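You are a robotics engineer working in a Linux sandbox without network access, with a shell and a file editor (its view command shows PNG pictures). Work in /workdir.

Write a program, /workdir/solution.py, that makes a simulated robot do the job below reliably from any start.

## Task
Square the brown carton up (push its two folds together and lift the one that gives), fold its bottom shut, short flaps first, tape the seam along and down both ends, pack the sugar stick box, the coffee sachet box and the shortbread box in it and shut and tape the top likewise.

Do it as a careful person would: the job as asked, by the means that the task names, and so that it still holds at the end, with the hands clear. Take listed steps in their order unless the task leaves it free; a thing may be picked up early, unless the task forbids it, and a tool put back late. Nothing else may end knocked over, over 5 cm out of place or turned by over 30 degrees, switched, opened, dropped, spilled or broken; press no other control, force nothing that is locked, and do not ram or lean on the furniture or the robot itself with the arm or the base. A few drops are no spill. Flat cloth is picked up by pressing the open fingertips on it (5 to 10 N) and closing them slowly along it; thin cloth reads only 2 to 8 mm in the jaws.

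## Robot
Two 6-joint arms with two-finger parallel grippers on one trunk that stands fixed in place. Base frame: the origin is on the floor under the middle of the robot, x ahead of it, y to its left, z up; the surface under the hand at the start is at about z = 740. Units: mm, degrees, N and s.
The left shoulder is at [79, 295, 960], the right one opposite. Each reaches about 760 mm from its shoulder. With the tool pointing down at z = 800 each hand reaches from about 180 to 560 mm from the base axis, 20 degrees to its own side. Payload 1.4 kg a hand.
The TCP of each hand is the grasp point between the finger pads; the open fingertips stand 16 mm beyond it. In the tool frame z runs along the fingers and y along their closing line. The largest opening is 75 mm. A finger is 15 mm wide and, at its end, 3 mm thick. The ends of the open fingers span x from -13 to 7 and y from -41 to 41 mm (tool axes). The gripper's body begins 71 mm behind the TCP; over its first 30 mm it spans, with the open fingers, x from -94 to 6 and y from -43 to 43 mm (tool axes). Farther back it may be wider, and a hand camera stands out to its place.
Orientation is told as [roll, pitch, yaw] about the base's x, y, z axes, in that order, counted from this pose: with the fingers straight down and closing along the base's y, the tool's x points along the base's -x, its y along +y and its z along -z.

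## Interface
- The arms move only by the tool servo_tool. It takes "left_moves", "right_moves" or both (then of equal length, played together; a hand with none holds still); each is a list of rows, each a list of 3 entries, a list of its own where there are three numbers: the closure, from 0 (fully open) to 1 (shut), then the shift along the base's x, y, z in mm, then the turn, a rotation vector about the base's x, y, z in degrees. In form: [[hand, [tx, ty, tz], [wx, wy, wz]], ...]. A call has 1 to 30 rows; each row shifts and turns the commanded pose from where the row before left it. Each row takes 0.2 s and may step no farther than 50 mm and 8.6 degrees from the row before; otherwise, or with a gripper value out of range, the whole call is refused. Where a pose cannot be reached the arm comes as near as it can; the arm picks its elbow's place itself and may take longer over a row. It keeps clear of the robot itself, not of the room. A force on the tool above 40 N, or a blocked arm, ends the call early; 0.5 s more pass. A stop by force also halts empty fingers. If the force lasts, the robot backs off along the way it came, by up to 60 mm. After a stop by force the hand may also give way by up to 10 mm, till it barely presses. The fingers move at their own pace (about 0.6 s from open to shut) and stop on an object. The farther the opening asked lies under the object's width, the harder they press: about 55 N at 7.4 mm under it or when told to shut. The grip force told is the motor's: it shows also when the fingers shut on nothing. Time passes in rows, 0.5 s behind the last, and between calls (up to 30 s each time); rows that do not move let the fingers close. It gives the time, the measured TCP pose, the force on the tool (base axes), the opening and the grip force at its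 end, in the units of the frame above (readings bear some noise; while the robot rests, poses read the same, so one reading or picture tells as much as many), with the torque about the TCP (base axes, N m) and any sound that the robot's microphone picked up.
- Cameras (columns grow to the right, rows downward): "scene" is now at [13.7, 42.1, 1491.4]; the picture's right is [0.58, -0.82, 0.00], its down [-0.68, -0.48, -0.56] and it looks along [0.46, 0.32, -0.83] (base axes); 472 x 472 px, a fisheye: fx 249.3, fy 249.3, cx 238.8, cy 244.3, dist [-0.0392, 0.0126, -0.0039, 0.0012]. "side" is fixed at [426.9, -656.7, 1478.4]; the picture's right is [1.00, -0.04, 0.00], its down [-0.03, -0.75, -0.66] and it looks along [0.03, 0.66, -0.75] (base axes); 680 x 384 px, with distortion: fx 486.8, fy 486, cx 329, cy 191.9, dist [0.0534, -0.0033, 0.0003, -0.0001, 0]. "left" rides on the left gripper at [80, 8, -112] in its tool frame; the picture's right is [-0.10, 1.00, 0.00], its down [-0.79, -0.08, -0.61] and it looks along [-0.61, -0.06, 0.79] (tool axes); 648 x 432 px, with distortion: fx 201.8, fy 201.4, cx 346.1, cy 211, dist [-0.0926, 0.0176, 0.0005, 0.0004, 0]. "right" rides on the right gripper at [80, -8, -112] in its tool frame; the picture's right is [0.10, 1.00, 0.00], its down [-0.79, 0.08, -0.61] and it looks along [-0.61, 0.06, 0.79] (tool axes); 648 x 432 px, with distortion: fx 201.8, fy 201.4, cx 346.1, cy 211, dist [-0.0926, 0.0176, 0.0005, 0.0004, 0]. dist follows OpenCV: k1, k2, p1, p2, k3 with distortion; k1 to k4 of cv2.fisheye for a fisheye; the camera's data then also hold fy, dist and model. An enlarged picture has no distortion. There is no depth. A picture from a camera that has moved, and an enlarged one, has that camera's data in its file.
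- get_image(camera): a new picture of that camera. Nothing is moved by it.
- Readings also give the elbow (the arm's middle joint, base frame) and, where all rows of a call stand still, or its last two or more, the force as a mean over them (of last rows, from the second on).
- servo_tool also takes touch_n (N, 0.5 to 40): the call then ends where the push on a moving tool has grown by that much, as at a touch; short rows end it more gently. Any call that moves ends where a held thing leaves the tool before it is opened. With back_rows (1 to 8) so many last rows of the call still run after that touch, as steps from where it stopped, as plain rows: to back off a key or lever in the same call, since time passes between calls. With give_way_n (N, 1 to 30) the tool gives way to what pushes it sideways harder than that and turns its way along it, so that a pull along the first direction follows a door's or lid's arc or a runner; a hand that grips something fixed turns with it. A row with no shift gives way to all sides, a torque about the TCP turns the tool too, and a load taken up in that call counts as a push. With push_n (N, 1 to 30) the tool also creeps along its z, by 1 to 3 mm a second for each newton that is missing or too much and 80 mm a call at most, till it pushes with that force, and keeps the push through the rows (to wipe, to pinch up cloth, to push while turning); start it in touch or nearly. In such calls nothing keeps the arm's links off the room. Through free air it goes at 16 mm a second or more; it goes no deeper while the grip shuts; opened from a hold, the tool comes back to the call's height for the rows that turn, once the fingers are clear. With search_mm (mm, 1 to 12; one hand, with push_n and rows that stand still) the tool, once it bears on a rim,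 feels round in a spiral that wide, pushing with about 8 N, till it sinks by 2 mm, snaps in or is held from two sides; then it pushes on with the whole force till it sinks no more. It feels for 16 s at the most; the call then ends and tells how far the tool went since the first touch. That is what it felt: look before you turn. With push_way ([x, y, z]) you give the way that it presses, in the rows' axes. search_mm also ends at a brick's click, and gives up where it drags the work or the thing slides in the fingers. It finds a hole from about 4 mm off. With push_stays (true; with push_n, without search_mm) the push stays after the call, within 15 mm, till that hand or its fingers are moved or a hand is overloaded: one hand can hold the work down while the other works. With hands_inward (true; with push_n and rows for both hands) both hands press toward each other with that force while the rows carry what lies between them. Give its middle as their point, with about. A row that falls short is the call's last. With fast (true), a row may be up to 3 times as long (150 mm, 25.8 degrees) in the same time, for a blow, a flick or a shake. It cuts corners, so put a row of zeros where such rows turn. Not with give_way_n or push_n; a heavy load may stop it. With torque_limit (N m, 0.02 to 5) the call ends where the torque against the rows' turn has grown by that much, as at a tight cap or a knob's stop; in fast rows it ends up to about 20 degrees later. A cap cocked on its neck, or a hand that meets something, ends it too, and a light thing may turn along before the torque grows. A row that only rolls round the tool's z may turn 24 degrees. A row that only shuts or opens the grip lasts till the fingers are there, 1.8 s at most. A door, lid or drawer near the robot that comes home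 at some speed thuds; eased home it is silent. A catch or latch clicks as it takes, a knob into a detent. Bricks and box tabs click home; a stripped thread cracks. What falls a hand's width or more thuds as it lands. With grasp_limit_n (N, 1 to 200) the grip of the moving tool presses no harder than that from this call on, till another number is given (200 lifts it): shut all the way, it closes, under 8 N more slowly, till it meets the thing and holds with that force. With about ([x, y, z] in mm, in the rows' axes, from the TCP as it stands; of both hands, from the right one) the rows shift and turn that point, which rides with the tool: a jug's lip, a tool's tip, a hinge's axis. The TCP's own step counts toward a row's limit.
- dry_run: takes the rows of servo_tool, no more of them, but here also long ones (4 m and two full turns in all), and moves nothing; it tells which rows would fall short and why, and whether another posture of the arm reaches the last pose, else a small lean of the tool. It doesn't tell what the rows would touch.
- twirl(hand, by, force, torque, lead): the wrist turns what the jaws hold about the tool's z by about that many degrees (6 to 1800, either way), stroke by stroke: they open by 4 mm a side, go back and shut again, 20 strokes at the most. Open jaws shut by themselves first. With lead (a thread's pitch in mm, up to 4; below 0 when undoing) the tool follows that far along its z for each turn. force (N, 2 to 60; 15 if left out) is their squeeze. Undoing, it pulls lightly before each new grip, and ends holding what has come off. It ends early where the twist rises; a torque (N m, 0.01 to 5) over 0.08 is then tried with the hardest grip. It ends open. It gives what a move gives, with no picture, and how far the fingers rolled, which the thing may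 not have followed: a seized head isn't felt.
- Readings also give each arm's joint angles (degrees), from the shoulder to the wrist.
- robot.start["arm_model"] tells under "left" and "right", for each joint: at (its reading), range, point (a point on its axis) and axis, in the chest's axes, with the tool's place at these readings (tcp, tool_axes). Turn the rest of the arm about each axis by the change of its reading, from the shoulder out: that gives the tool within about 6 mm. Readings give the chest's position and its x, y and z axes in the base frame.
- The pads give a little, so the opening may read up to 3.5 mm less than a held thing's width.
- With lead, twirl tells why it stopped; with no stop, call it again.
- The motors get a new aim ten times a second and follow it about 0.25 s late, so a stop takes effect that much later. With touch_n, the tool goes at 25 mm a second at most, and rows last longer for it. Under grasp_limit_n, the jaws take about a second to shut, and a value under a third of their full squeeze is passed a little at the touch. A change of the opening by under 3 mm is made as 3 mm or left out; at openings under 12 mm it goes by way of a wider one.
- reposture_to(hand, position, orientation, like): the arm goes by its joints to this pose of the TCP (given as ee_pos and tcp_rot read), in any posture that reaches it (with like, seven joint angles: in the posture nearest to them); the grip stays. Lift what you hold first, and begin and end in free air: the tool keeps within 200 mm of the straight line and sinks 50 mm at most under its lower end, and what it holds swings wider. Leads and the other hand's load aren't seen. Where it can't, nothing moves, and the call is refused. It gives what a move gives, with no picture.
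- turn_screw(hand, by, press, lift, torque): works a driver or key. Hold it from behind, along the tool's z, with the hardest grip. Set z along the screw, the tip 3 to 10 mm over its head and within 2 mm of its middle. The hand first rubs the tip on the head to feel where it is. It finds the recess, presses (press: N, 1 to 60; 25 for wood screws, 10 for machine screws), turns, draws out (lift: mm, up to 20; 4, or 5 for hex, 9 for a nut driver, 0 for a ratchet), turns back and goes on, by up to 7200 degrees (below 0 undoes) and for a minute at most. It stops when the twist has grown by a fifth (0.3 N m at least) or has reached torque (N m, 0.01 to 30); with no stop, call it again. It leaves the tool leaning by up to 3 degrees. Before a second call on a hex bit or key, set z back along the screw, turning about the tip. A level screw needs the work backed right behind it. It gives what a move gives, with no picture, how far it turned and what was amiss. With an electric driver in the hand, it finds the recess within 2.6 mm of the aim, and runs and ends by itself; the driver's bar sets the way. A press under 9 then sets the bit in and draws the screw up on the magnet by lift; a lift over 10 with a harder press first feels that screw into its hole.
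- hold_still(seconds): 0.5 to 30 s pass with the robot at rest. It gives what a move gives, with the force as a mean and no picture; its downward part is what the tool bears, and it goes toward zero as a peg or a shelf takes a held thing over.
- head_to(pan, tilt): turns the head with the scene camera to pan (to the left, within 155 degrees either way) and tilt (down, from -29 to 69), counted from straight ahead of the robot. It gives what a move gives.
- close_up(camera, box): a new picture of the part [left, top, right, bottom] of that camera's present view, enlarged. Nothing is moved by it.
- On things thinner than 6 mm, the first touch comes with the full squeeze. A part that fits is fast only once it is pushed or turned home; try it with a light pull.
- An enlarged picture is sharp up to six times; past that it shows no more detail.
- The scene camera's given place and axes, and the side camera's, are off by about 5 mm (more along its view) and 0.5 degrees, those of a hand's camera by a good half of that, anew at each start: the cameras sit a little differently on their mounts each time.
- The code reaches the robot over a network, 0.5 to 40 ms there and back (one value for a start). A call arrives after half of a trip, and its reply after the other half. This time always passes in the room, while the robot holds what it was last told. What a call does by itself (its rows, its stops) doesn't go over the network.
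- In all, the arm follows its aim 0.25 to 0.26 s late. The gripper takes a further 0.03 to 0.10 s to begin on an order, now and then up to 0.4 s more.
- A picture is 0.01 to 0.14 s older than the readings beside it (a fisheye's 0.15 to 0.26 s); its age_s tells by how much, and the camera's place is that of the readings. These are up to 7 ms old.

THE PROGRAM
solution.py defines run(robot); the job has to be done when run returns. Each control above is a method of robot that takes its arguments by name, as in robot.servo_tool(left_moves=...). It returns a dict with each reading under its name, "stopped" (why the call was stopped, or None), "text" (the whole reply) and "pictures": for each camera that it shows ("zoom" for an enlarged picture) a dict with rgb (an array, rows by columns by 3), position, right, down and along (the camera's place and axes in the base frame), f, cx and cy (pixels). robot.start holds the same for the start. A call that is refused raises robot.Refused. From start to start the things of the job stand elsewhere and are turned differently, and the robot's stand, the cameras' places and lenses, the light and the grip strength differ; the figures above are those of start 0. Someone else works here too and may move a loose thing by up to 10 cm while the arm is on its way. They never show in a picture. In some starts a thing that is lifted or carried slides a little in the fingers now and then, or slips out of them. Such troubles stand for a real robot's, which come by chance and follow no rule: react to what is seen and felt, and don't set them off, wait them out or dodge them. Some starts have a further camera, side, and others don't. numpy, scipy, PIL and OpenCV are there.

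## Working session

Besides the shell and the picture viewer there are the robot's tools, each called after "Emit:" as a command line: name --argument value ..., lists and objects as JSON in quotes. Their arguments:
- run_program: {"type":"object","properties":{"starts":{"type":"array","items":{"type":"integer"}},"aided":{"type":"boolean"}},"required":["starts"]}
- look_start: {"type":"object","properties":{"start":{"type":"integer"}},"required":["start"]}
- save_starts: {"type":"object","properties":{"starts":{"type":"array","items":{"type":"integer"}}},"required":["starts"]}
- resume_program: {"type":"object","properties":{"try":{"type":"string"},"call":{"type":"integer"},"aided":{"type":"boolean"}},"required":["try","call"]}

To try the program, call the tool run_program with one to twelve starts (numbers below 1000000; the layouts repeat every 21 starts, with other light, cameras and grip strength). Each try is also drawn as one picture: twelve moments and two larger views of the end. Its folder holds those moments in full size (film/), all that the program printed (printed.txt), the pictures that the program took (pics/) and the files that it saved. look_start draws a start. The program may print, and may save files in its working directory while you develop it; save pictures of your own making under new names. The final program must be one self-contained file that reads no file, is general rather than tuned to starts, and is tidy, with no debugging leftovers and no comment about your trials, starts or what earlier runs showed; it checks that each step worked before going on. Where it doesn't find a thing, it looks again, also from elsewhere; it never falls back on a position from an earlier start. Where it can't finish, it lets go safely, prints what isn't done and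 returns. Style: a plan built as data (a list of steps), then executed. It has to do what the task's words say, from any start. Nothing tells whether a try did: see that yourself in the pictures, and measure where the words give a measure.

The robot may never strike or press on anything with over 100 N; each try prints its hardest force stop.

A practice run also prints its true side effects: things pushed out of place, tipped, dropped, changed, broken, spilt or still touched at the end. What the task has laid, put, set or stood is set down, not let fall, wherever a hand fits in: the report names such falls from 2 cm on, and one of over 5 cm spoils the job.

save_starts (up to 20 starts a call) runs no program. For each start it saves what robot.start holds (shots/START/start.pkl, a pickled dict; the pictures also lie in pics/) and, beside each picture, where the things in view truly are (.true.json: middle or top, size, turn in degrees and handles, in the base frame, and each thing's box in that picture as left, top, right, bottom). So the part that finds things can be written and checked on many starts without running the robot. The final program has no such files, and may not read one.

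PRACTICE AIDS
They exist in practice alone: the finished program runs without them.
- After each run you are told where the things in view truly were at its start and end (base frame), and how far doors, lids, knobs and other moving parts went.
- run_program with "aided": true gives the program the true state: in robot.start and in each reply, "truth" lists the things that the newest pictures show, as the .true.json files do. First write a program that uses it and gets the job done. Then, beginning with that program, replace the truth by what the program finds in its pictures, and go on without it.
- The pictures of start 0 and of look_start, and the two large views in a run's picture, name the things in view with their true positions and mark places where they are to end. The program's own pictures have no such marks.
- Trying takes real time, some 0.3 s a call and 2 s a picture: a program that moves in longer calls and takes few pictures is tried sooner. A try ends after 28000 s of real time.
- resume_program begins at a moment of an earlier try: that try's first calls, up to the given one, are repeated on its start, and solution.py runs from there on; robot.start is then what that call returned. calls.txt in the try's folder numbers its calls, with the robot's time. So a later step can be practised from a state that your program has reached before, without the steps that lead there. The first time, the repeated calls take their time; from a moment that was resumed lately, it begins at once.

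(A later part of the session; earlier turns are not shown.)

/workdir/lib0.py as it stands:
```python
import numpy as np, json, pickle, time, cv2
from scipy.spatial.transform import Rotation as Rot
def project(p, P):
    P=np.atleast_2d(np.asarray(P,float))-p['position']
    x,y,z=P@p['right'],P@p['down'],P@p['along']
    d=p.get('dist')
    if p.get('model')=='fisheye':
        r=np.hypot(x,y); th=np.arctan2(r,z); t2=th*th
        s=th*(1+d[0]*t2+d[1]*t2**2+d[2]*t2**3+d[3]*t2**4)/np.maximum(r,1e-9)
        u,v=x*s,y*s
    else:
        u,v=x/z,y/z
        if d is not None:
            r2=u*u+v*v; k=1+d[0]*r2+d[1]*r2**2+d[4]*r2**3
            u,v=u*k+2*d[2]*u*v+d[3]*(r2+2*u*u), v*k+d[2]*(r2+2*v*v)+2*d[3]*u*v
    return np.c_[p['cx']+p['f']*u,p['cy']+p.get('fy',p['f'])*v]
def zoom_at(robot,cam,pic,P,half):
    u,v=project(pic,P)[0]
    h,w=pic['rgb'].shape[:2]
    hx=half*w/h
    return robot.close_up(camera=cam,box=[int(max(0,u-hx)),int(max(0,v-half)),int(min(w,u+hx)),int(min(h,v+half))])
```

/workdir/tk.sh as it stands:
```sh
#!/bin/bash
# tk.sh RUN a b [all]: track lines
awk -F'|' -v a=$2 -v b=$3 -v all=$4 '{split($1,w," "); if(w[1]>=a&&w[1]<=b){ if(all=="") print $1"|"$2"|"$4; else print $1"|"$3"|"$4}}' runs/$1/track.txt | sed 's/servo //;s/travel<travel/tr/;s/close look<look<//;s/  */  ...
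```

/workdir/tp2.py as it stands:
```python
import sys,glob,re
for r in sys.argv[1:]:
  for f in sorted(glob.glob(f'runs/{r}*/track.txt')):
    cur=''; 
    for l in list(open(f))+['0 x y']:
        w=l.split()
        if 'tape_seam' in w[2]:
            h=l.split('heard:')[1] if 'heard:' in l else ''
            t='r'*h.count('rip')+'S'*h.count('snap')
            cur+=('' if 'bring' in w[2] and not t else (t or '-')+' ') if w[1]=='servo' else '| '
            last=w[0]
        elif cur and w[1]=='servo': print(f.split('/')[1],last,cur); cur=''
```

```bash
cd /workdir; cat src/dev_hook.py
```

```text
# ======== development only
import sys,pickle,warnings,types,traceback
warnings.simplefilter('ignore'); np.set_printoptions(precision=1,suppress=True,linewidth=200)
sys.path.insert(0,'/workdir')
from lib0 import project as _project
EDGE=dict(enumerate([(250,735),(260,520),(200,600),(245,530),(295,440),(330,530),(240,600),(210,620),(340,470),(205,500),(265,550),(225,520),(300,520),(205,600),(340,540),(270,500),(270,500),(200,520),(230,600),(215,600),(270,460)]))
import builtins
LOG=open('log.txt','w'); TRACK=open('track.txt','w')
def print(*a,**k): builtins.print(*a,file=LOG,flush=True)
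D=types.SimpleNamespace(n=0,T={},job=None,looks=[],states={},start=None,fails=[])
def note(reply):
    for t in reply.get('truth',[]): D.T[t['name'].replace('brown carton ','')]=dict(t,n=D.n)
def true_carton(guess=None):
    T=D.T; g=lambda k:np.array(T[k]['centre'],float)
    if not all(k in T for k in ('back wall','brown carton','back top flap','back bottom flap')): return None
    C=(g('back wall')+g('brown carton'))/2
    d=g('back wall')-g('brown carton'); t=np.array(T['back wall']['axis'],float); corner=180-T['back wall']['now']
    if 'back top flap' in T and 'back bottom flap' in T: t=unit(np.array(T['back top flap']['pivot'])-T['back bottom flap']['pivot'])
    a=np.array(T['back top flap']['axis'],float) if 'back top flap' in T else a
    a=unit(a)*np.sign(a@toward(-65)); yaw=heading(a); floored=guess.floored if guess else False
    end='top' if floored else 'bottom'; t=unit(g('back '+end+' flap') if 0 else np.array(T['back '+end+' flap']['pivot'])-g('back wall'))
    tip=np.degrees(np.arctan2(-t@np.cross(Z,a),t[2])); n=np.cross(t,a)
    if (g('back wall')-g('brown carton'))@n<0: d=-d
    if abs(corner-90)>1.5 and (d@a>0)!=(corner<90): corner=180-corner
    flaps={}
    for k in SIDES:
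        f=T.get(f'{k} {end} flap')
        if f and (k=='front' or k+' wall' in T):
            v=g(k+' wall' if k!='front' else 'brown carton')-C
            if k in('left','right'): side='right' if v@a>0 else 'left'
            else: side='back' if v@n>0 else 'front'
            flaps[side]=f['now']
    c=Carton(C[0],C[1],yaw,tip,corner,floored,dict(dict.fromkeys(SIDES,0.),**flaps)); c.z=C[2]; c.roll=np.degrees(np.arcsin(a[2])); return c
def cstr(c):
    if c is None: return '?'
    return f"({c.x:.0f},{c.y:.0f}) yaw {c.yaw:.0f}"+(f" tip {c.tip:.0f}" if abs(c.tip)>1.5 else '')+(f" roll {c.roll:.0f}" if abs(getattr(c,'roll',0))>1.5 else '')+(f" dz {c.z-c.centre[2]:.0f}" if abs(getattr(c,'z',c.centre[2])-c.centre[2])>3 else '')+(f" al {c.corner:.0f}" if abs(c.corner-90)>2.5 else '')+' '+' '.join(f'{k[0]}{v:.0f}' for k,v in c.flaps.items() if abs(v)>1.5)
def true_box(name,size):
    t=D.T[name]; return on_table(*t['centre'][:2],t['yaw'],size)
def record(kind,pic,guess):
    b=D.job.body; D.looks.append(dict(kind=kind,n=D.n,pic={k:v for k,v in pic.items() if k!='rgb'},png=cv2.imencode('.png',pic['rgb'])[1],truth={k:v for k,v in D.T.items() if v['n']==D.n},guess=plain(guess),reading={k:v for k,v in b.reading.items() if k not in('pictures','truth','text')},load=[a.load for a in b.arms],step=D.step))
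def plain(x):
    if isinstance(x,dict): return {k:plain(v) for k,v in x.items()}
    if isinstance(x,list): return [plain(v) for v in x]
    if isinstance(x,tuple): return tuple(plain(v) for v in x)
    if hasattr(x,'__dataclass_fields__'): return ('__',type(x).__name__,{k:plain(getattr(x,k)) for k in x.__dataclass_fields__})
    return x
def unplain(x):
    if isinstance(x,dict): return {k:unplain(v) for k,v in x.items()}
    if isinstance(x,list): return [unplain(v) for v in x]
    if isinstance(x,tuple) and len(x)==3 and isinstance(x[0],str) and x[0]=='__': return globals()[x[1]](**unplain(x[2]))
    if isinstance(x,tuple): return tuple(unplain(v) for v in x)
    return x
#EYES
_ch=Eyes.calibrate_hand
def ch(arm,views,hands,*things):
    pickle.dump(plain(dict(side=arm.side,pics=D.hp[-len(views):],hands=hands,things=list(things),T=dict(D.T))),open(f'cal_{arm.side}.pkl','wb')); return _ch(arm,views,hands,*things)
Eyes.calibrate_hand=staticmethod(ch); _hv=Eyes.hand_view; D.hp=[]
def hv(s,arm):
    v=_hv(s,arm); p=D.last['pictures'][arm.side]; D.hp.append(dict(pic={k:x for k,x in p.items() if k!='rgb'},png=cv2.imencode('.png',p['rgb'])[1])); return v
Eyes.hand_view=hv
def fresh(k): return D.T.get(k,{}).get('n',-9)>=D.n-1
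_look=Eyes.look
def look(s,points):
    v=_look(s,points); f=sys._getframe(1); kind=f.f_code.co_name; L=f.f_locals
    record(kind,D.last['pictures']['zoom'],[L.get(k) for k in ('point','axes','height')] if kind=='roller' else L.get('guess',L.get('guesses',L.get('carton')))); D.looks[-1].update(mount=s.mount,wood=s.wood,anywhere=L.get('anywhere')); return v
Eyes.look=look
def spy(name,report):
    f=getattr(Eyes,name)
    def g(s,*a):
        r=f(s,*a); D.looks[-1]['result']=plain(r)
        try: t='NOT SEEN' if r is None and name!='calibrate' else report(s,r,*a)
        except Exception as e: t=f'? {e!r}'
        if t: print('   see',D.n,name,t)
        return r
    setattr(Eyes,name,g)
def rep_carton(s,c,g,any):
    t=true_carton(g); moved=g and (np.hypot(c.x-g.x,c.y-g.y)>40 or c.tip!=g.tip)
    if t is None or not fresh('back wall'): return f'moved {cstr(g)} -> {cstr(c)}' if moved else ''
    e=np.array([c.x-t.x,c.y-t.y,c.yaw-t.yaw,c.corner-t.corner])
    if moved or (abs(e)>[6,6,3,8]).any() or abs(c.tip-t.tip)>20: return f'{"moved "+cstr(g)+" -> " if moved else ""}{cstr(c)} TRUE {cstr(t)}'
def berr(b,k,per): return np.r_[b.centre[:2]-D.T[k]['centre'][:2],wrapped(heading(b.axes[:,0])-D.T[k]['yaw'],per)]
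def rep_goods(s,G,g,c,any):
    return ' '.join(f'{k[:3]} {berr(b,k,180)}' for k,b in G.items() if fresh(k) and abs(berr(b,k,180)).max()>6)+' '.join(f' {k[:3]} moved {(b.centre-g[k].centre)[:2]}' for k,b in G.items() if g[k] and np.linalg.norm(b.centre-g[k].centre)>25)
def rep_gun(s,b,g,any):
    k='red tape gun'; return (f'err {berr(b,k,360)}' if fresh(k) and abs(berr(b,k,360)).max()>6 else '')+(f' moved {(b.centre-g.centre)[:2]}' if g and np.linalg.norm(b.centre-g.centre)>30 else '')
def rep_roller(s,r,hand,point,axes,h):
    A=D.job.carton.axes; out=f'seen-read {(r[0]-point)@A} turn {turn_between(axes,r[1])@A}'
    if fresh('red tape gun'): P,G=true_gun(axes); out+=f' err {(r[0]-P)@A}'
    return out
spy('carton',rep_carton); spy('goods',rep_goods); spy('gun',rep_gun); spy('roller',rep_roller); spy('calibrate',lambda s,r:f'{s.mount[:3]} {s.mount[3:].round(2).tolist()}')
spy('room',lambda s,r:f'{r.front} {r.left} {[(f.centre[:2],f.size[1]) for f in r.fixtures]}')
def true_gun(axes):
    t=D.T['red tape gun']; c=np.array(t['centre'],float); d=unit(c-np.array(t['handles'][0]))
    from scipy.optimize import least_squares
    def res(w):
        G=turned(w)@axes; v=G[:,1] if abs(G[2,1])<abs(G[2,0]) else G[:,0]
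        return np.r_[(G@unit([94,18,0])-d)*57,np.degrees(np.arccos(G[2,2]))-t['tilt'],w*[.05,.05,.5]]
    G=turned(least_squares(res,np.zeros(3)).x)@axes; return c+G@GUN_ROLLER,G
def roller_str(job):
    b=job.body; m=b.measured(b.right); spot,hold=job.gun_in_hand; c=true_carton(job.carton); out=f" rol{((m.p+m.R@spot-c.on_top())@c.axes).round()}"
    if 'look' in OPT:
        job.eyes.look(m.p+m.R@spot+lattice(2)*250); P,G=true_gun(m.R@hold.T); out+=f" true{((P-c.on_top())@c.axes).round()} turn{(turn_between(m.R@hold.T,G)@c.axes).round()}"
    if OPT.get('look')=='2' and (m.p+m.R@spot-c.on_top())@c.a>30:
        if not hasattr(D,'side'): D.side=b.call('get_image',camera='side')['pictures']['side']
        u,v=_project(D.side,c.on_top(110))[0]; b.call('close_up',camera='side',box=[int(u-57),int(v-40),int(u+57),int(v+40)])
    return out
_call=Body.call
def call(s,name,**k):
    D.n+=1; r=D.last=_call(s,name,**k); note(r)
    f=sys._getframe(1); names=[]
    while f:
        if f.f_code.co_name not in('go','move','play','run','run1','f','call','g','<module>') and f.f_code.co_filename==call.__code__.co_filename: names.append(f.f_code.co_name)
        f=f.f_back
    try: c=cstr(true_carton(D.job.carton))+('' if fresh('back wall') else '?')
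    except Exception: c='?'
    builtins.print(D.n,name[:5],'<'.join(names[:3]),'|',c,'|',*[f"{k[:3]}{np.array(D.T[k]['centre']).round().astype(int).tolist()}{D.T[k]['yaw']:.0f}{'' if fresh(k) else '?'}".replace(' ','') for k in ['red tape gun',*GOODS] if k in D.T],'|',*[f"{a.side[0]}{s.measured(a).p.round().astype(int).tolist()}{s.opening(a):.0f}".replace(' ','') for a in s.arms],*[l for l in r['text'].split('\n') if 'heard' in l or 'reach' in l],file=TRACK,flush=True)
    return r
Body.call=call
_play=Body.play
def play(s,*a):
    r=_play(s,*a)
    if r[0]: print('  stop',D.n,r[0][:110])
    return r
Body.play=play
_move=Body.move
def move(s,paths,**k):
    f=sys._getframe(1); names=[]
    while f:
        if f.f_code.co_name not in('go','move','travel','run','<module>') and f.f_code.co_filename==move.__code__.co_filename: names.append(f'{f.f_code.co_name}:{f.f_lineno}')
        f=f.f_back
    s.sounds0=len(s.sounds)
    try: _move(s,paths,**k)
    except Trouble as e: print('  !!',D.n,names[:2],str(e)[:60]); raise
    if any(n.split(':')[0] in OPT.get('v','').split(',') for n in names) and 'park' not in str(names):
        print('  ',D.n,names[0].split(':')[0][:9],cstr(true_carton(D.job.carton)),*[f'e{a.side[0]}{(s.measured(a).p-a.pose.p).round()}' for a in paths],s.sounds[s.sounds0:].replace('heard:',''),roller_str(D.job) if 'tape_seam' in str(names) and s.right in paths else '',tip_str(D.job,list(paths)[0]) if 'push_flap' in names[0] else '')
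Body.move=move
def tip_str(job,arm):
    c=true_carton(job.carton); side='front' if 'long' in D.step else 'back' if 'hold' in D.step else arm.side; f=c.flap(side); m=job.body.measured(arm); P=m.p+m.R@TIP-f.hinge; an=c.flaps[side]
    return f"tip r{P@f.along(an):.0f} h{P@f.outward(an):.0f} n{P@c.n:.0f}"
def post_mortem(job):
    b=job.body; P=job.carton.centre if job.carton else [450,-100,800]
    for cam,h in (('scene',90),('side',150)):
        try:
            u,v=_project(b.call('get_image',camera=cam)['pictures'][cam],P)[0]; b.call('close_up',camera=cam,box=[int(max(u-h,0)),int(max(v-h*.8,0)),int(u+h),int(min(v+h*.8,384))])
        except Exception as e: print('no',cam)
real_run=run
def run(robot):
    try: run1(robot)
    finally:
        try: robot.close_up(camera='scene',box=[226,440,246,460])
        except Exception: pass
        pickle.dump(D.looks,open('looks.pkl','wb')); LOG.close(); L=open('log.txt').read().split('\n')
        builtins.print(len(D.fails),'troubles |',*[l[:50] for l in L if l][-1:],'| stops',sum(l.startswith('  stop') for l in L))
def run1(robot):
    note(robot.start); job=D.job=Job(robot); first=0; D.n=0; D.step=''
    if 'resume' in OPT:
        import glob,re
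        tr,n=[(d.split('/')[-2],n) for d in glob.glob(f'/workdir/runs/{OPT["resume"]}*/calls.txt') for n,t in re.findall(r'^(\d+) ([\d.]+) s',open(d).read(),re.M) if abs(float(t)-robot.start['time_s'])<.16 and int(n) in pickle.load(open(d.replace('calls.txt','states.pkl'),'rb'))][0]; print('resumed',tr,n)
        S=pickle.load(open(f'/workdir/runs/{tr}/states.pkl','rb')); D.states={k:v for k,v in S.items() if k<=int(n)}; st=unplain(S[int(n)]); D.n=int(n); first=st['next']; D.T=dict(st['T'],**D.T)
        job.__dict__.update(st['job']); job.eyes.__dict__.update(st['eyes'])
        for a,x in zip(job.body.arms,st['arms']): a.__dict__.update(x)
    class Stop(Exception): pass
    count=[0]
    def wrap(st,i):
        act=st.action
        def f(job):
            D.step=name=st.name
            if i>=int(OPT.get('upto',99)) or count[0]>=int(OPT.get('steps',999)): raise Stop
            count[0]+=1
            try: act(job)
            except Trouble as trouble:
                print(f'FAILED {name}: {trouble} |',D.n,cstr(true_carton(job.carton))); D.fails.append(name); post_mortem(job)
                if OPT.get('retry')=='0': raise Stop
                raise
            c=true_carton(job.carton); extra=''
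            if name.startswith('pack') and c: t=D.T[name[9:]]; extra=f"{(np.array(t['centre'])-c.centre)@c.axes} yaw {wrapped(t['yaw']-c.yaw,180):.0f} tilt {t['tilt']}"
            print(f'{i} #{D.n} t={job.body.reading["time_s"]:.0f} {name}:',cstr(c),extra,job.body.sounds.replace('heard:','').replace(', ',' ').replace('rip','r').replace(' r','r') if 'tape_seam' not in OPT.get('v','') else ''); job.body.sounds=''
            D.states[D.n]=plain(dict(next=i+1,T=dict(D.T),job={k:v for k,v in job.__dict__.items() if k not in('body','left','right','go','move','eyes')},eyes={k:v for k,v in job.eyes.__dict__.items() if k!='body'},arms=[dict(a.__dict__) for a in job.body.arms]))
            pickle.dump(D.states,open('states.pkl','wb'))
        st.action=f
    for i,st in enumerate(PLAN): wrap(st,i)
    del PLAN[:first]; globals()['Job']=type('J',(),{'__new__':lambda c,r:job})
    try: real_run(robot)
    except Stop: pass
    except Exception: traceback.print_exc(file=LOG)
    if 'steps' in OPT: post_mortem(job)
```

```bash
cd /workdir; ./tk.sh 130_start12 324 336; echo; ./tk.sh 130_start12 372 384; echo; ./tk.sh 130_start12 372 384 all; echo; ./tk.sh 130_start12 519 590 | cut -c1-150; ls runs/130_start12/pics | sed -n 1,400p | tr '\n' ' ' | cut -c1-3000
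```

```text
324 tr<park | (464,-78) yaw -44 tip 90 | l[260,519,981]75 r[560,-229,896]0
325 tr<park | (464,-78) yaw -44 tip 90 | l[260,520,981]75 r[262,-521,979]75
326 carton | (464,-78) yaw -44 tip 90 ? | l[260,520,981]75 r[262,-521,979]75
327 carton | (464,-78) yaw -44 tip 90 ? | l[260,520,981]75 r[262,-521,979]75
328 carton | (464,-78) yaw -44 tip 90 ? | l[260,520,981]75 r[262,-521,979]75
329 tr<approach | (464,-78) yaw -44 tip 90 | l[509,-41,1078]75 r[261,-521,979]75
330 tr<approach | (394,-90) yaw -46 tip 112 roll 5 dz 12 f16 b6 | l[289,-147,946]74 r[261,-522,979]75
331 carton | (394,-90) yaw -46 tip 112 roll 5 dz 12 f16 b6 | l[289,-147,946]74 r[261,-522,979]75
332 tr<approach | (414,-74) yaw -34 tip -67 dz -30 l90 r90 f90 b90 | l[276,33,1326]75 r[261,-521,979]75
333 tr<approach | (404,-76) yaw -34 tip -90 l90 r90 f90 b90 | l[353,-13,1050]75 r[261,-521,979]75
334 carton | (404,-76) yaw -34 tip -90 l90 r90 f90 b90 | l[353,-13,1050]75 r[261,-521,979]75
335 get_i post_mortem | (404,-76) yaw -34 tip 90 f4 | l[353,-13,1050]75 r[261,-521,979]75
336 close post_mortem | (404,-76) yaw -34 tip 90 f4 | l[353,-13,1050]75 r[261,-521,979]75

372 tr<approach | (446,-80) yaw -42 f4 | l[368,224,841]75 r[261,-521,979]75
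373 goods | (446,-80) yaw -42 f4 | l[368,224,841]75 r[261,-521,979]75
374 take_box<put_in<pack | (446,-80) yaw -42 f4 | l[366,223,771]75 r[261,-521,979]75
375 take_box<put_in<pack | (446,-80) yaw -42 f4 | l[365,223,769]52 r[261,-521,979]75
376 take_box<put_in<pack | (446,-80) yaw -42 f4 | l[367,224,838]52 r[261,-521,979]75
377 carton | (446,-80) yaw -42 f4 | l[367,224,838]52 r[261,-521,979]75
378 tr<put_in | (446,-80) yaw -42 f4 | l[411,-21,1302]52 r[261,-521,979]75
379 tr<put_in | (446,-80) yaw -42 f4 | l[446,-83,997]52 r[261,-521,979]75
380 put_in<pack | (446,-80) yaw -42 l2 f4 | l[479,-92,875]52 r[261,-521,979]75
381 settle<set_box_down<put_in | (446,-80) yaw -42 l2 f4 | l[485,-87,875]52 r[261,-521,979]75
382 get_i post_mortem | (446,-80) yaw -42 l2 f4 | l[485,-87,875]52 r[261,-521,979]75
383 close post_mortem | (446,-80) yaw -42 l2 f4 | l[485,-87,875]52 r[261,-521,979]75
384 get_i post_mortem | (446,-80) yaw -42 l2 f4 | l[485,-87,875]52 r[261,-521,979]75

372 tr<approach | red[455,-428,769]56 sug[373,221,758]-7 cof[495,245,760]-90 sho[583,324,757]135 | l[368,224,841]75 r[261,-521,979]75
373 goods | red[455,-428,769]56 sug[373,221,758]-7 cof[495,245,760]-90 sho[583,324,757]135 | l[368,224,841]75 r[261,-521,979]75
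374 take_box<put_in<pack | red[455,-428,769]56 sug[373,221,758]-7 cof[495,245,760]-90 sho[583,324,757]135 | l[366,223,771]75 r[261,-521,979]75
375 take_box<put_in<pack | red[455,-428,769]56 sug[373,225,758]-7 cof[495,245,760]-90 sho[583,324,757]135 | l[365,223,769]52 r[261,-521,979]75
376 take_box<put_in<pack | red[455,-428,769]56 sug[376,225,828]-7 cof[495,245,760]-90 sho[583,324,757]135 | l[367,224,838]52 r[261,-521,979]75
377 carton | red[455,-428,769]56 sug[376,225,828]-7 cof[495,245,760]-90 sho[583,324,757]135 | l[367,224,838]52 r[261,-521,979]75
378 tr<put_in | red[455,-428,769]56 sug[418,-34,1309]-52 cof[495,245,760]-90 sho[583,324,757]135 | l[411,-21,1302]52 r[261,-521,979]75
379 tr<put_in | red[455,-428,769]56 sug[451,-91,990]-42 cof[495,245,760]-90 sho[583,324,757]135 | l[446,-83,997]52 r[261,-521,979]75
380 put_in<pack | red[455,-428,769]56? sug[482,-97,866]-41 cof[495,245,760]-90 sho[583,324,757]135 | l[479,-92,875]52 r[261,-521,979]75
381 settle<set_box_down<put_in | red[455,-428,769]56? sug[488,-92,866]-40 cof[495,245,760]-90 sho[583,324,757]135 | l[485,-87,875]52 r[261,-521,979]75
382 get_i post_mortem | red[455,-428,769]56? sug[488,-92,866]-40 cof[495,245,760]-90 sho[583,324,757]135 | l[485,-87,875]52 r[261,-521,979]75
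383 close post_mortem | red[455,-428,769]56? sug[488,-92,866]-40 cof[495,245,760]-90 sho[583,324,757]135 | l[485,-87,875]52 r[261,-521,979]75
384 get_i post_mortem | red[455,-428,769]56? sug[488,-92,866]-40 cof[495,245,760]-90 sho[583,324,757]135 | l[485,-87,875]52 r[261,-521,979]75

519 gun | (448,-80) yaw -42 f3 | l[263,520,980]75 r[261,-520,981]75
520 carton | (448,-80) yaw -42 f3 | l[263,520,980]75 r[261,-520,981]75
521 tr<approach | (448,-80) yaw -42 f3 | l[403,40,1233]75 r[261,-520,981]75
522 tr<approach | (448,-80) yaw -42 f3 | l[440,43,963]75 r[261,-520,981]75
523 carton | (448,-80) yaw -42 f3 | l[440,43,963]75 r[261,-520,981]75
524 take_flap<take_handle<fold_left_flap | (448,-80) yaw -42 f3 | l[482,8,910]75 r[261,-520,981]75
525 shut_on_flap<take_flap<take_handle | (448,-78) yaw -42 f3 | l[482,7,911]3 r[261,-520,981]75
526 fold_left_flap | (448,-78) yaw -41 f3 b-2 | l[484,11,911]3 r[261,-520,981]75
527 tr<fold_left_flap | (448,-78) yaw -41 f3 b-2 | l[483,10,911]3 r[499,-195,965]75
528 take_flap<fold_left_flap | (448,-78) yaw -41 f3 b-2 | l[483,10,911]3 r[528,-163,903]75
529 shut_on_flap<take_flap<fold_left_flap | (448,-77) yaw -41 f3 b-2 | l[483,10,911]3 r[530,-164,904]3
530 bend<fold_left_flap | (440,-80) yaw -46 r2 f3 b-3 | l[481,7,911]3 r[511,-166,904]11
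531 leave_flap<fold_left_flap | (430,-60) yaw -43 r2 f3 | l[443,49,961]34 r[505,-145,905]11
532 tr<fold_left_flap | (430,-59) yaw -43 r2 f3 | l[306,32,923]19 r[505,-145,905]11
533 push_flap<fold_left_flap | (430,-59) yaw -43 l2 r2 f3 | l[318,23,921]19 r[505,-145,905]11
534 push_flap<fold_left_flap | (430,-60) yaw -43 l2 r2 f3 | l[319,22,921]19 r[505,-144,904]11
535 push_flap<fold_left_flap | (430,-60) yaw -43 l2 r2 f3 | l[319,22,921]19 r[505,-145,904]11
536 push_flap<fold_left_flap | (430,-60) yaw -43 l2 r2 f3 | l[319,22,921]19 r[505,-145,904]11
537 push_flap<fold_left_flap | (430,-60) yaw -44 l2 r2 f3 | l[321,21,922]18 r[504,-145,903]11
538 push_flap<fold_left_flap | (430,-60) yaw -44 l2 r2 f3 | l[322,20,923]18 r[504,-143,902]11
539 push_flap<fold_left_flap | (430,-61) yaw -44 l2 r2 f3 | l[322,20,923]18 r[504,-143,902]11
540 push_flap<fold_left_flap | (430,-61) yaw -44 l2 r2 f3 | l[323,19,923]18 r[504,-144,901]12 left hand out of reach, approached as far as the arm can
541 push_flap<fold_left_flap | (430,-60) yaw -44 r2 f3 | l[310,40,922]19 r[503,-146,907]10
542 get_i post_mortem | (430,-60) yaw -44 r2 f3 | l[310,40,922]19 r[503,-146,907]10
543 close post_mortem | (430,-60) yaw -44 r2 f3 | l[310,40,922]19 r[503,-146,907]10
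544 get_i post_mortem | (430,-60) yaw -44 roll 2 r2 f3 | l[310,40,922]19 r[503,-146,907]10
545 close post_mortem | (430,-60) yaw -44 roll 2 r2 f3 | l[310,40,922]19 r[503,-146,907]10
546 let_go | (430,-60) yaw -44 f3 | l[320,24,923]19 r[467,-157,954]37
547 rise<let_go | (430,-60) yaw -44 f3 | l[320,24,923]19 r[465,-158,958]37
548 let_go | (437,-68) yaw -42 f3 | l[296,-2,978]19 r[465,-158,958]37
549 tr<park | (437,-68) yaw -42 f3 | l[308,466,980]75 r[465,-158,958]37
550 tr<park | (437,-68) yaw -42 f3 | l[273,497,980]75 r[465,-158,958]37
551 repos stay<anchor<travel | (437,-68) yaw -42 f3 | l[260,518,980]75 r[465,-158,958]37
552 tr<park | (437,-68) yaw -42 f3 | l[261,518,980]75 r[264,-517,973]75
553 repos stay<anchor<travel | (437,-68) yaw -42 f3 | l[261,518,980]75 r[260,-520,979]75
554 carton | (437,-68) yaw -42 f3 | l[261,518,980]75 r[260,-520,979]75
555 tr<approach | (437,-68) yaw -42 f3 | l[393,49,1228]75 r[260,-521,980]75
556 tr<approach | (437,-68) yaw -42 f3 | l[427,54,964]75 r[260,-521,980]75
557 carton | (437,-68) yaw -42 f3 | l[427,54,964]75 r[260,-521,980]75
558 take_flap<take_handle<fold_left_flap | (437,-68) yaw -42 f3 | l[467,17,911]75 r[260,-521,980]75
559 shut_on_flap<take_flap<take_handle | (436,-68) yaw -42 f3 | l[469,17,913]3 r[260,-521,980]75
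560 fold_left_flap | (443,-78) yaw -42 f3 b-3 | l[479,11,913]3 r[260,-521,980]75
561 tr<fold_left_flap | (444,-78) yaw -42 f3 b-3 | l[479,11,913]3 r[498,-195,963]75
562 take_flap<fold_left_flap | (444,-78) yaw -42 f3 b-3 | l[479,11,913]3 r[529,-162,903]75
563 shut_on_flap<take_flap<fold_left_flap | (444,-78) yaw -42 r-2 f3 b-3 | l[479,10,913]3 r[530,-160,903]3
564 bend<fold_left_flap | (437,-81) yaw -46 r2 f3 b-3 | l[478,7,914]3 r[513,-162,905]11
565 leave_flap<fold_left_flap | (428,-63) yaw -43 r2 f3 | l[437,50,963]34 r[507,-143,905]11
566 tr<fold_left_flap | (428,-62) yaw -43 l-11 r2 f3 | l[316,23,935]19 r[507,-142,906]11
567 push_flap<fold_left_flap | (428,-62) yaw -43 l2 r2 f3 | l[332,10,936]19 r[507,-142,906]11
568 push_flap<fold_left_flap | (428,-60) yaw -42 roll 2 dz 3 r2 f3 | l[335,5,927]19 r[506,-137,909]10
569 push_flap<fold_left_flap | (416,-42) yaw -40 roll 2 r2 f3 | l[357,-17,931]19 r[496,-118,908]8
570 push_flap<fold_left_flap | (416,-42) yaw -40 roll 2 r2 f3 | l[367,-22,915]19 r[496,-119,908]8
571 push_flap<fold_left_flap | (416,-42) yaw -40 roll 2 r2 f3 | l[374,-20,896]19 r[496,-120,908]8
572 push_flap<fold_left_flap | (415,-43) yaw -41 roll 2 r2 f3 | l[379,-24,883]19 r[496,-120,908]8
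573 push_flap<fold_left_flap | (415,-43) yaw -41 roll 2 r2 f3 | l[378,-25,865]19 r[496,-122,908]7
574 push_flap<fold_left_flap | (416,-44) yaw -41 tip 2 roll 2 r2 f3 | l[378,-21,849]19 r[496,-123,907]7
575 push_flap<fold_left_flap | (415,-45) yaw -41 r2 f3 | l[377,-19,836]19 r[496,-125,907]7
576 push_flap<fold_left_flap | (415,-46) yaw -41 l2 r2 f3 | l[374,-21,829]19 r[497,-128,906]7
577 push_flap<fold_left_flap | (415,-48) yaw -43 l2 r2 f3 | l[372,-24,826]19 r[496,-131,905]8
578 push_flap<fold_left_flap | (415,-48) yaw -43 l2 r2 f3 | l[367,-28,824]19 r[496,-132,904]8
579 push_flap<fold_left_flap | (416,-49) yaw -43 l2 r2 f3 | l[366,-29,822]19 r[497,-134,903]8
580 push_flap<fold_left_flap | (415,-49) yaw -44 l2 r2 f3 | l[365,-27,820]19 r[497,-134,902]8
581 push_flap<fold_left_flap | (416,-50) yaw -44 l2 r2 f3 | l[364,-29,819]19 r[497,-135,901]8
582 push_flap<fold_left_flap | (416,-50) yaw -44 l2 r2 f3 | l[361,-24,814]19 r[499,-137,901]8
583 push_flap<fold_left_flap | (416,-50) yaw -44 l2 r2 f3 | l[361,-24,814]19 r[497,-132,901]8
584 hold_ stay<wait<fold_left_flap | (416,-49) yaw -44 l2 r2 f3 | l[361,-22,813]19 r[497,-132,901]8
585 fold_left_flap | (416,-49) yaw -44 r2 f2 | l[330,12,939]19 r[497,-132,901]8
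586 tr<fold_right_flap | (416,-49) yaw -43 r2 f2 | l[253,-29,939]75 r[497,-131,901]8
587 take_flap<fold_right_flap | (434,-70) yaw -46 l2 r2 f2 | l[285,-31,854]75 r[510,-153,905]10
588 shut_on_flap<take_flap<fold_right_flap | (438,-69) yaw -45 roll 2 r2 f2 | l[283,-41,858]0 r[512,-151,907]10
589 get_i post_mortem | (438,-69) yaw -45 roll 2 r2 f2 | l[283,-41,858]0 r[512,-151,907]10
590 close post_mortem | (438,-69) yaw -45 roll 2 r2 f2 | l[283,-41,858]0 r[512,-151,907]10
000_left.json 000_left.png 000_right.json 000_right.png 000_scene.json 000_scene.png 000_side.json 000_side.png 008_scene.json 008_scene.png 009_zoom.json 009_zoom.png 010_zoom.json 010_zoom.png 011_zoom.json 011_zoom.png 012_zoom.json 012_zoom.png 013_zoom.json 013_zoom.png 014_zoom.json 014_zoom.png 015_zoom.json 015_zoom.png 016_zoom.json 016_zoom.png 017_zoom.json 017_zoom.png 018_zoom.json 018_zoom.png 022_left.json 022_left.png 025_left.json 025_left.png 029_left.json 029_left.png 032_left.json 032_left.png 036_left.json 036_left.png 039_left.json 039_left.png 043_left.json 043_left.png 047_left.json 047_left.png 050_left.json 050_left.png 054_left.json 054_left.png 058_left.json 058_left.png 061_left.json 061_left.png 064_zoom.json 064_zoom.png 065_zoom.json 065_zoom.png 066_zoom.json 066_zoom.png 067_zoom.json 067_zoom.png 069_zoom.json 069_zoom.png 070_zoom.json 070_zoom.png 074_right.json 074_right.png 078_right.json 078_right.png 081_right.json 081_right.png 085_right.json 085_right.png 090_right.json 090_right.png 096_right.json 096_right.png 099_right.json 099_right.png 102_right.json 102_right.png 106_right.json 106_right.png 109_right.json 109_right.png 112_right.json 112_right.png 116_right.json 116_right.png 118_zoom.json 118_zoom.png 119_zoom.json 119_zoom.png 120_zoom.json 120_zoom.png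 121_zoom.json 121_zoom.png 123_zoom.json 123_zoom.png 126_zoom.json 126_zoom.png 140_zoom.json 140_zoom.png 141_zoom.json 141_zoom.png 142_zoom.json 142_zoom.png 146_zoom.json 146_zoom.png 151_zoom.json 151_zoom.png 152_zoom.json 152_zoom.png 157_zoom.json 157_zoom.png 179_zoom.json 179_zoom.png 180_zoom.json 180_zoom.png 181_zoom.json 181_zoom.png 185_zoom.json 185_zoom.png 193_zoom.json 193_zoom.png 194_zoom.json 194_zoom.png 195_zoom.json 195_zoom.png 197_zoom.json 197_zoom.png 204_zoom.json 204_zoom.png 205_zoom.json 205_zoom.png 209_zoom.json 209_zoom.png 266_zoom.json 266_zoom.png 268_zoom.json 268_zoom.png 287_zoom.json 287_zoom.png 300_zoom.json 300_zoom.png 304_zoom.json 304_zoom.png 313_zoom.json 313_zoom.png 314_zoom.json 314_zoom.png 334_zoom.json 334_zoom.png 356_zoom.json 356_zoom.png 357_zoom.json 357_zoom.png 358_zoom.json 358_zoom.png 359_zoom.json 359_zoom.png 364_zoom.json 364_zoom.png 371_zoom.json 371_zoom.png 372_zoom.json 372_zoom.png 373_zoom.json 373_zoom.png 377_zoom.json 377_zoom.png 380_zoom.json 380_zoom.png 381_scene.json 381_scene.png 382_zoom.json 382_zoom.png 383_side.json 383_side.png 384_zoom.json 384_zoom.png 390_zoom.json 390_zoom.png 391_zoom.json 391_zoom.png 395_zoom.json 395_zoom.png 402_zoom.json 402_zoom.png 403_zoom.json 403_zoom.png 404_zoom.json 404_zoom.png 407_zoom.json 407_zoom.png 414_zoom.json 414_zoom.png 415_zoom.json 415_zoom.png 416_zoom.json 416_zoom.png 417_zoom.json 417_zoom.png 418_zoom.json 418_zoom.png 421_zoom.json 421_zoom.png 425_zoom.json 425_zoom.png 430_scene.json 430_scene.png 431_zoom.json 431_zoom.png 432_side.json 432_side.png 433_zoom.json 433_zoom.png 445_zoom.json 445_zoom.
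```

```bash
cd /workdir; cat v/sh.py; python3 v/sh.py 130_start12 400 3 382_zoom 384_zoom 542_zoom 544_zoom 431_zoom 433_zoom; ls runs/130_start12/pics | grep png | grep "^5[345]"
```

```text
"""sh.py RUN [scale] [cols] [names...]: contact sheet of a run's pictures"""
import sys,glob,cv2,numpy as np
run=sys.argv[1]; H=int(sys.argv[2]); cols=int(sys.argv[3]); fs=sorted(glob.glob(f'/workdir/runs/{run}/pics/*.png'))
sel=[f for n in sys.argv[4:] for f in fs if n in f.split('/')[-1]]
ims=[]
for f in sel:
    im=cv2.imread(f); im=cv2.resize(im,(int(im.shape[1]*H/im.shape[0]),H),interpolation=cv2.INTER_CUBIC); cv2.putText(im,f.split('/')[-1][:-4],(3,14),0,.5,(0,255,255),1); ims.append(im)
rows=[np.hstack(ims[i:i+cols]) for i in range(0,len(ims),cols)]; W=max(r.shape[1] for r in rows)
cv2.imwrite('/workdir/v/a.png',np.vstack([np.pad(r,((0,0),(0,W-r.shape[1]),(0,0))) for r in rows]))
530_zoom.png
532_zoom.png
536_zoom.png
548_zoom.png
549_zoom.png
550_zoom.png
551_zoom.png
552_zoom.png
553_zoom.png
555_zoom.png
559_zoom.png
```

```bash
cd /workdir; ls runs/130_start12/pics | grep png | grep "^5[5-9]\|^6" | tr '\n' ' '; python3 v/sh.py 130_start12 400 3 382_zoom 384_zoom 431_zoom 433_zoom
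```

```text
550_zoom.png 551_zoom.png 552_zoom.png 553_zoom.png 555_zoom.png 559_zoom.png 569_zoom.png 570_zoom.png 571_zoom.png 572_zoom.png 576_zoom.png 595_scene.png 596_zoom.png 597_side.png 598_zoom.png 607_zoom.png 610_zoom.png 643_scene.png 644_zoom.png 645_side.png 646_zoom.png 653_zoom.png 658_scene.png 659_zoom.png 660_side.png 661_zoom.png 667_zoom.png 672_scene.png 673_zoom.png 674_side.png 675_zoom.png 681_zoom.png 686_scene.png 687_zoom.png 688_side.png 689_zoom.png 695_zoom.png 
```

View /workdir/v/a.png

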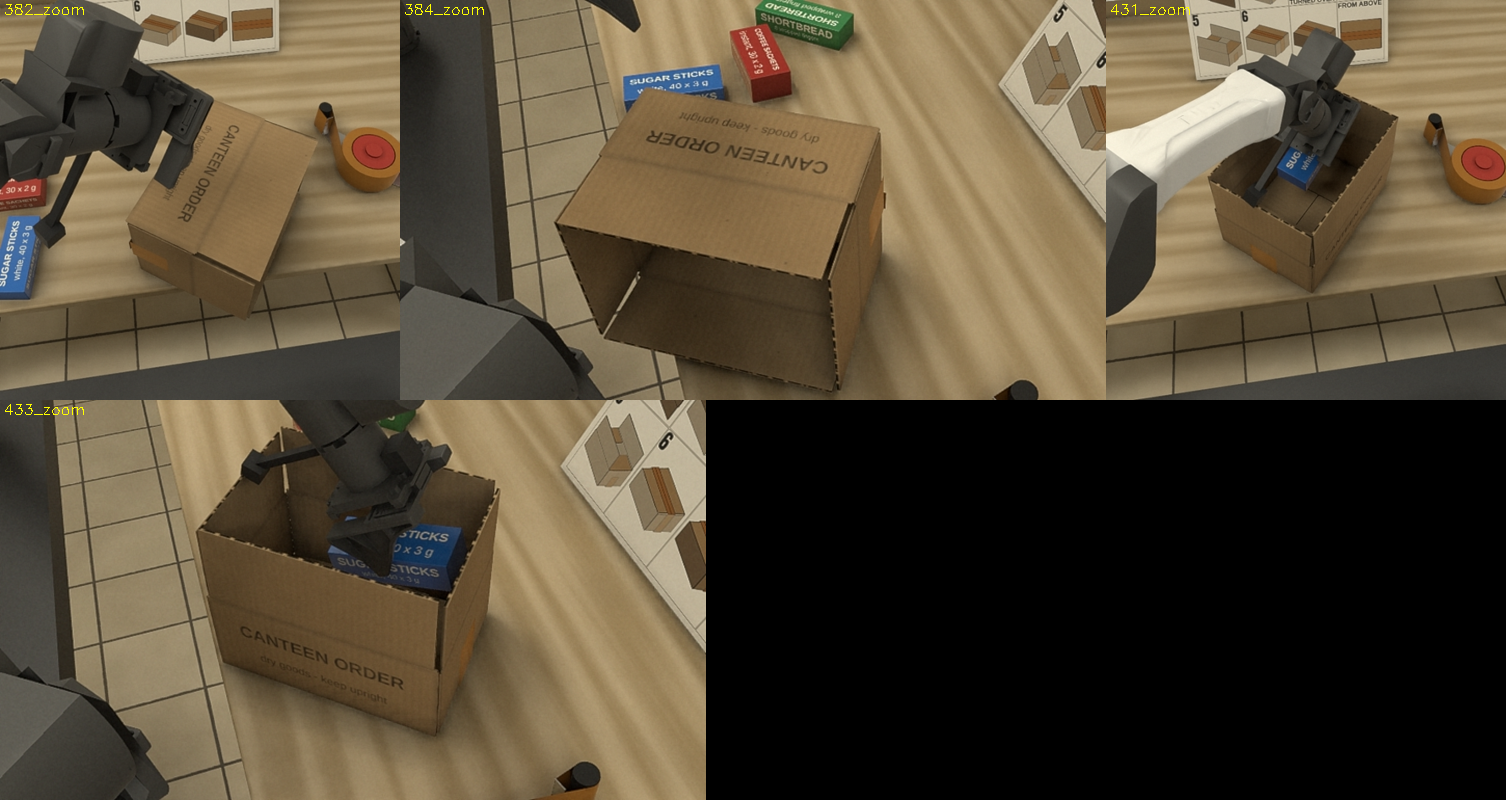

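```bash
cd /workdir; grep -v "^Could\|inside" runs/130_start17/log.txt | sed -n 1,45p | cut -c1-200 | sed 's/  */ /g;s/\. / /g'; ./tk.sh 130_start17 672 700 all | sed 's/sug.*|/|/'; python3 tp2.py 130_start17 | tail -20
```

```text
 see 9 calibrate [ -6 -32.7 36 ] [-4.47, 0.5, -0.56]
 see 10 room 180.0 534.0 [(array([ 630., -230.]), np.float64(480.0))]
 see 11 carton (322,-155) yaw -88 tip 90 al 2 TRUE (337,-158) yaw -89 tip 90 al 2 
 see 12 goods sug [-10.3 -5.2 -1.2] cof [-17.3 -11.9 -1.4] sho [-29.6 -10 1.1]
 see 13 gun err [-27.6 34.3 1.2]
0 #13 t=13 look round: (337,-158) yaw -89 tip 90 al 2 
 see 14 carton (323,-155) yaw -88 tip 90 al 2 TRUE (337,-158) yaw -89 tip 90 al 2 
 see 15 goods sug [-10.9 -6.2 -0.8] cof [-17.4 -11.7 -0.3] sho [-31 -9.5 0.8]
 see 16 gun err [-30.9 34.5 1.9]
 see 55 carton (323,-155) yaw -88 tip 90 al 2 TRUE (337,-158) yaw -89 tip 90 al 2 
 see 56 goods sug [-10.9 -6.3 -0.9] cof [-17.4 -11.7 -0.3] sho [-31.1 -9.6 0.9]
 see 57 gun err [-31.3 35 2.2]
 hand left 12 0.87 [ 1 -0 1.3 -1.2 0.3 -1.4] [16 19 18 16 11 13 15 16 15 16 14 14.]
1 #57 t=71 calibrate the left hand: (337,-158) yaw -89 tip 90 al 2 
 see 58 carton (323,-155) yaw -88 tip 90 al 2 TRUE (337,-158) yaw -89 tip 90 al 2 
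 see 59 goods sug [-10.9 -6.3 -0.9] cof [-17.4 -11.7 -0.3] sho [-31.1 -9.6 0.9]
 see 60 gun err [-31.3 35 2.2]
 see 83 carton (323,-155) yaw -88 tip 90 al 2 TRUE (337,-158) yaw -89 tip 90 al 2 
 see 84 goods sug [-10.9 -6.4 -0.9] cof [-17.4 -11.7 -0.3] sho [-31.1 -9.6 0.9]
 see 85 gun err [-31.3 35 2.2]
 hand right 6 0.8 [ 1.4 -1.1 2.5 -2.4 -0.1 0.2] [14 15 11 21 22 29.]
2 #85 t=134 calibrate the right hand: (337,-158) yaw -89 tip 90 al 2 
 see 86 goods sug [-10.9 -6.4 -0.9] cof [-17.4 -11.7 -0.3] sho [-31.1 -9.6 0.9]
 see 87 goods sug [-11 -6.4 -0.9] cof [-17.4 -11.7 -0.3] sho [-31.1 -9.6 0.9]
 see 90 goods sug [-11 -6.3 -0.8] cof [-17.4 -11.7 -0.3] sho [-30.4 -9.3 0.2]
 see 102 goods sug [-11.3 -6.3 -1.3] cof [-17.5 -11.7 -0.2] sho [-25.5 -11.3 1.3]
3 #102 t=169 set the goods ready: (337,-158) yaw -89 tip 90 al 2 
 see 103 carton (323,-155) yaw -88 tip 90 al 2 TRUE (337,-158) yaw -89 tip 90 al 2 
 see 104 carton (323,-155) yaw -88 tip 90 al 2 TRUE (337,-158) yaw -89 tip 90 al 2 
 see 108 carton (327,-157) yaw -89 tip 90 al 2 TRUE (337,-158) yaw -89 tip 90 al 2 
 see 112 carton moved (415,-195) yaw -80 tip 90 al 2 -> (373,-182) yaw -98 tip 90 al 2 TRUE (382,-190) yaw -97 tip 90 al 2 
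 see 113 carton (372,-181) yaw -98 tip 90 al 2 TRUE (382,-190) yaw -97 tip 90 al 2 
 see 116 carton (372,-181) yaw -98 tip 90 al 2 TRUE (382,-190) yaw -97 tip 90 al 2 
 see 120 carton (390,-204) yaw -95 tip 90 al 2 TRUE (402,-210) yaw -95 tip 90 al 2 
 see 121 carton (390,-204) yaw -95 tip 90 al 2 TRUE (402,-210) yaw -95 tip 90 al 2 
 see 123 carton (390,-204) yaw -95 tip 90 al 2 TRUE (402,-210) yaw -95 tip 90 al 2 
 see 127 carton (409,-210) yaw -83 tip 90 al 2 TRUE (422,-217) yaw -83 tip 90 al 2 
4 #127 t=213 slide the carton into place: (422,-217) yaw -83 tip 90 al 2 
 see 128 carton (409,-210) yaw -83 tip 90 al 2 TRUE (422,-217) yaw -83 tip 90 al 2 
 see 131 carton (408,-212) yaw -84 tip 90 al 2 TRUE (422,-217) yaw -83 tip 90 al 2 
5 #150 t=290 square the carton up: (408,-84) yaw -85 tip 90 al 94 
 see 155 carton (393,-111) yaw -84 tip 90 al 111 TRUE (408,-84) yaw -85 tip 90 al 94 
6 #162 t=325 stand the carton bottom up: (428,-66) yaw -44 al 87 
 see 163 gun err [-31.3 35 2.2]
 see 164 gun err [-31.3 35 2.2]
672 draw<tape_seam | red[278,9,985]-32 | l[439,8,928]0 r[238,30,1006]22
673 tape_seam | red[278,9,985]-33 | l[437,90,979]0 r[238,30,1006]22
674 tr<park | red[278,10,986]-32 | l[260,525,983]75 r[238,30,1006]22
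675 tr<rest_gun | red[401,-403,968]76 | l[260,525,983]75 r[401,-436,995]22 heard: snap
676 tr<rest_gun | red[480,-561,769]83 | l[260,525,983]75 r[350,-500,986]0
677 get_i post_mortem | red[480,-561,769]83 | l[260,525,983]75 r[350,-500,986]0
678 close post_mortem | red[480,-561,769]83 | l[260,525,983]75 r[350,-500,986]0
679 get_i post_mortem | red[480,-561,769]83 | l[260,525,983]75 r[350,-500,986]0
680 close post_mortem | red[480,-561,769]83 | l[260,525,983]75 r[350,-500,986]0
681 let_go | red[480,-561,769]83 | l[260,525,983]75 r[334,-477,1047]0
682 let_go | red[480,-561,769]83 | l[234,514,1045]75 r[335,-476,1046]0
683 tr<park | red[480,-561,769]83 | l[259,520,981]75 r[335,-476,1046]0
684 repos stay<anchor<travel | red[480,-561,769]83 | l[259,520,981]75 r[335,-476,1046]0
685 tr<park | red[480,-561,769]83 | l[259,520,981]75 r[260,-520,981]75
686 repos stay<anchor<travel | red[480,-561,769]83 | l[259,520,981]75 r[260,-520,980]75
687 carton | red[480,-561,769]83 | l[259,520,981]75 r[260,-520,980]75
688 bare_seam | red[480,-561,769]83 | l[259,520,981]75 r[260,-520,980]75
689 get_i post_mortem | red[480,-561,769]83 | l[259,520,981]75 r[260,-520,980]75
690 close post_mortem | red[480,-561,769]83 | l[259,520,981]75 r[260,-520,980]75
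691 get_i post_mortem | red[480,-561,769]83 | l[259,520,981]75 r[260,-520,980]75
692 close post_mortem | red[480,-561,769]83 | l[259,520,981]75 r[260,-520,980]75
693 let_go | red[480,-561,769]83 | l[259,520,982]75 r[234,-508,1041]75
694 let_go | red[480,-561,769]83 | l[232,507,1042]75 r[234,-508,1041]75
695 tr<park | red[480,-561,769]83 | l[260,519,982]75 r[234,-508,1041]75
696 tr<park | red[480,-561,769]83 | l[260,519,981]75 r[260,-519,982]75
697 gun | red[480,-561,769]83 | l[260,519,981]75 r[260,-519,982]75
698 gun | red[480,-561,769]83 | l[260,519,981]75 r[260,-519,982]75
699 get_i post_mortem | red[480,-561,769]83 | l[260,519,981]75 r[260,-519,982]75
700 close post_mortem | red[480,-561,769]83 | l[260,519,981]75 r[260,-519,982]75
130_start17 323 - - - - - - - - - - - - - - - 
130_start17 408 - r - - r r - - - rrr - rrrr r rrr - - r - - - - 
130_start17 496 - r - - r rr - - - rr - rrrr r rrr r - r r S - - 
130_start17 585 r - - - r r - - - rr - rrrr - rr - - rS r S - - 
130_start17 673 r - - - r rr - - - rrr - rrrr r - - S - r - - - - 
```

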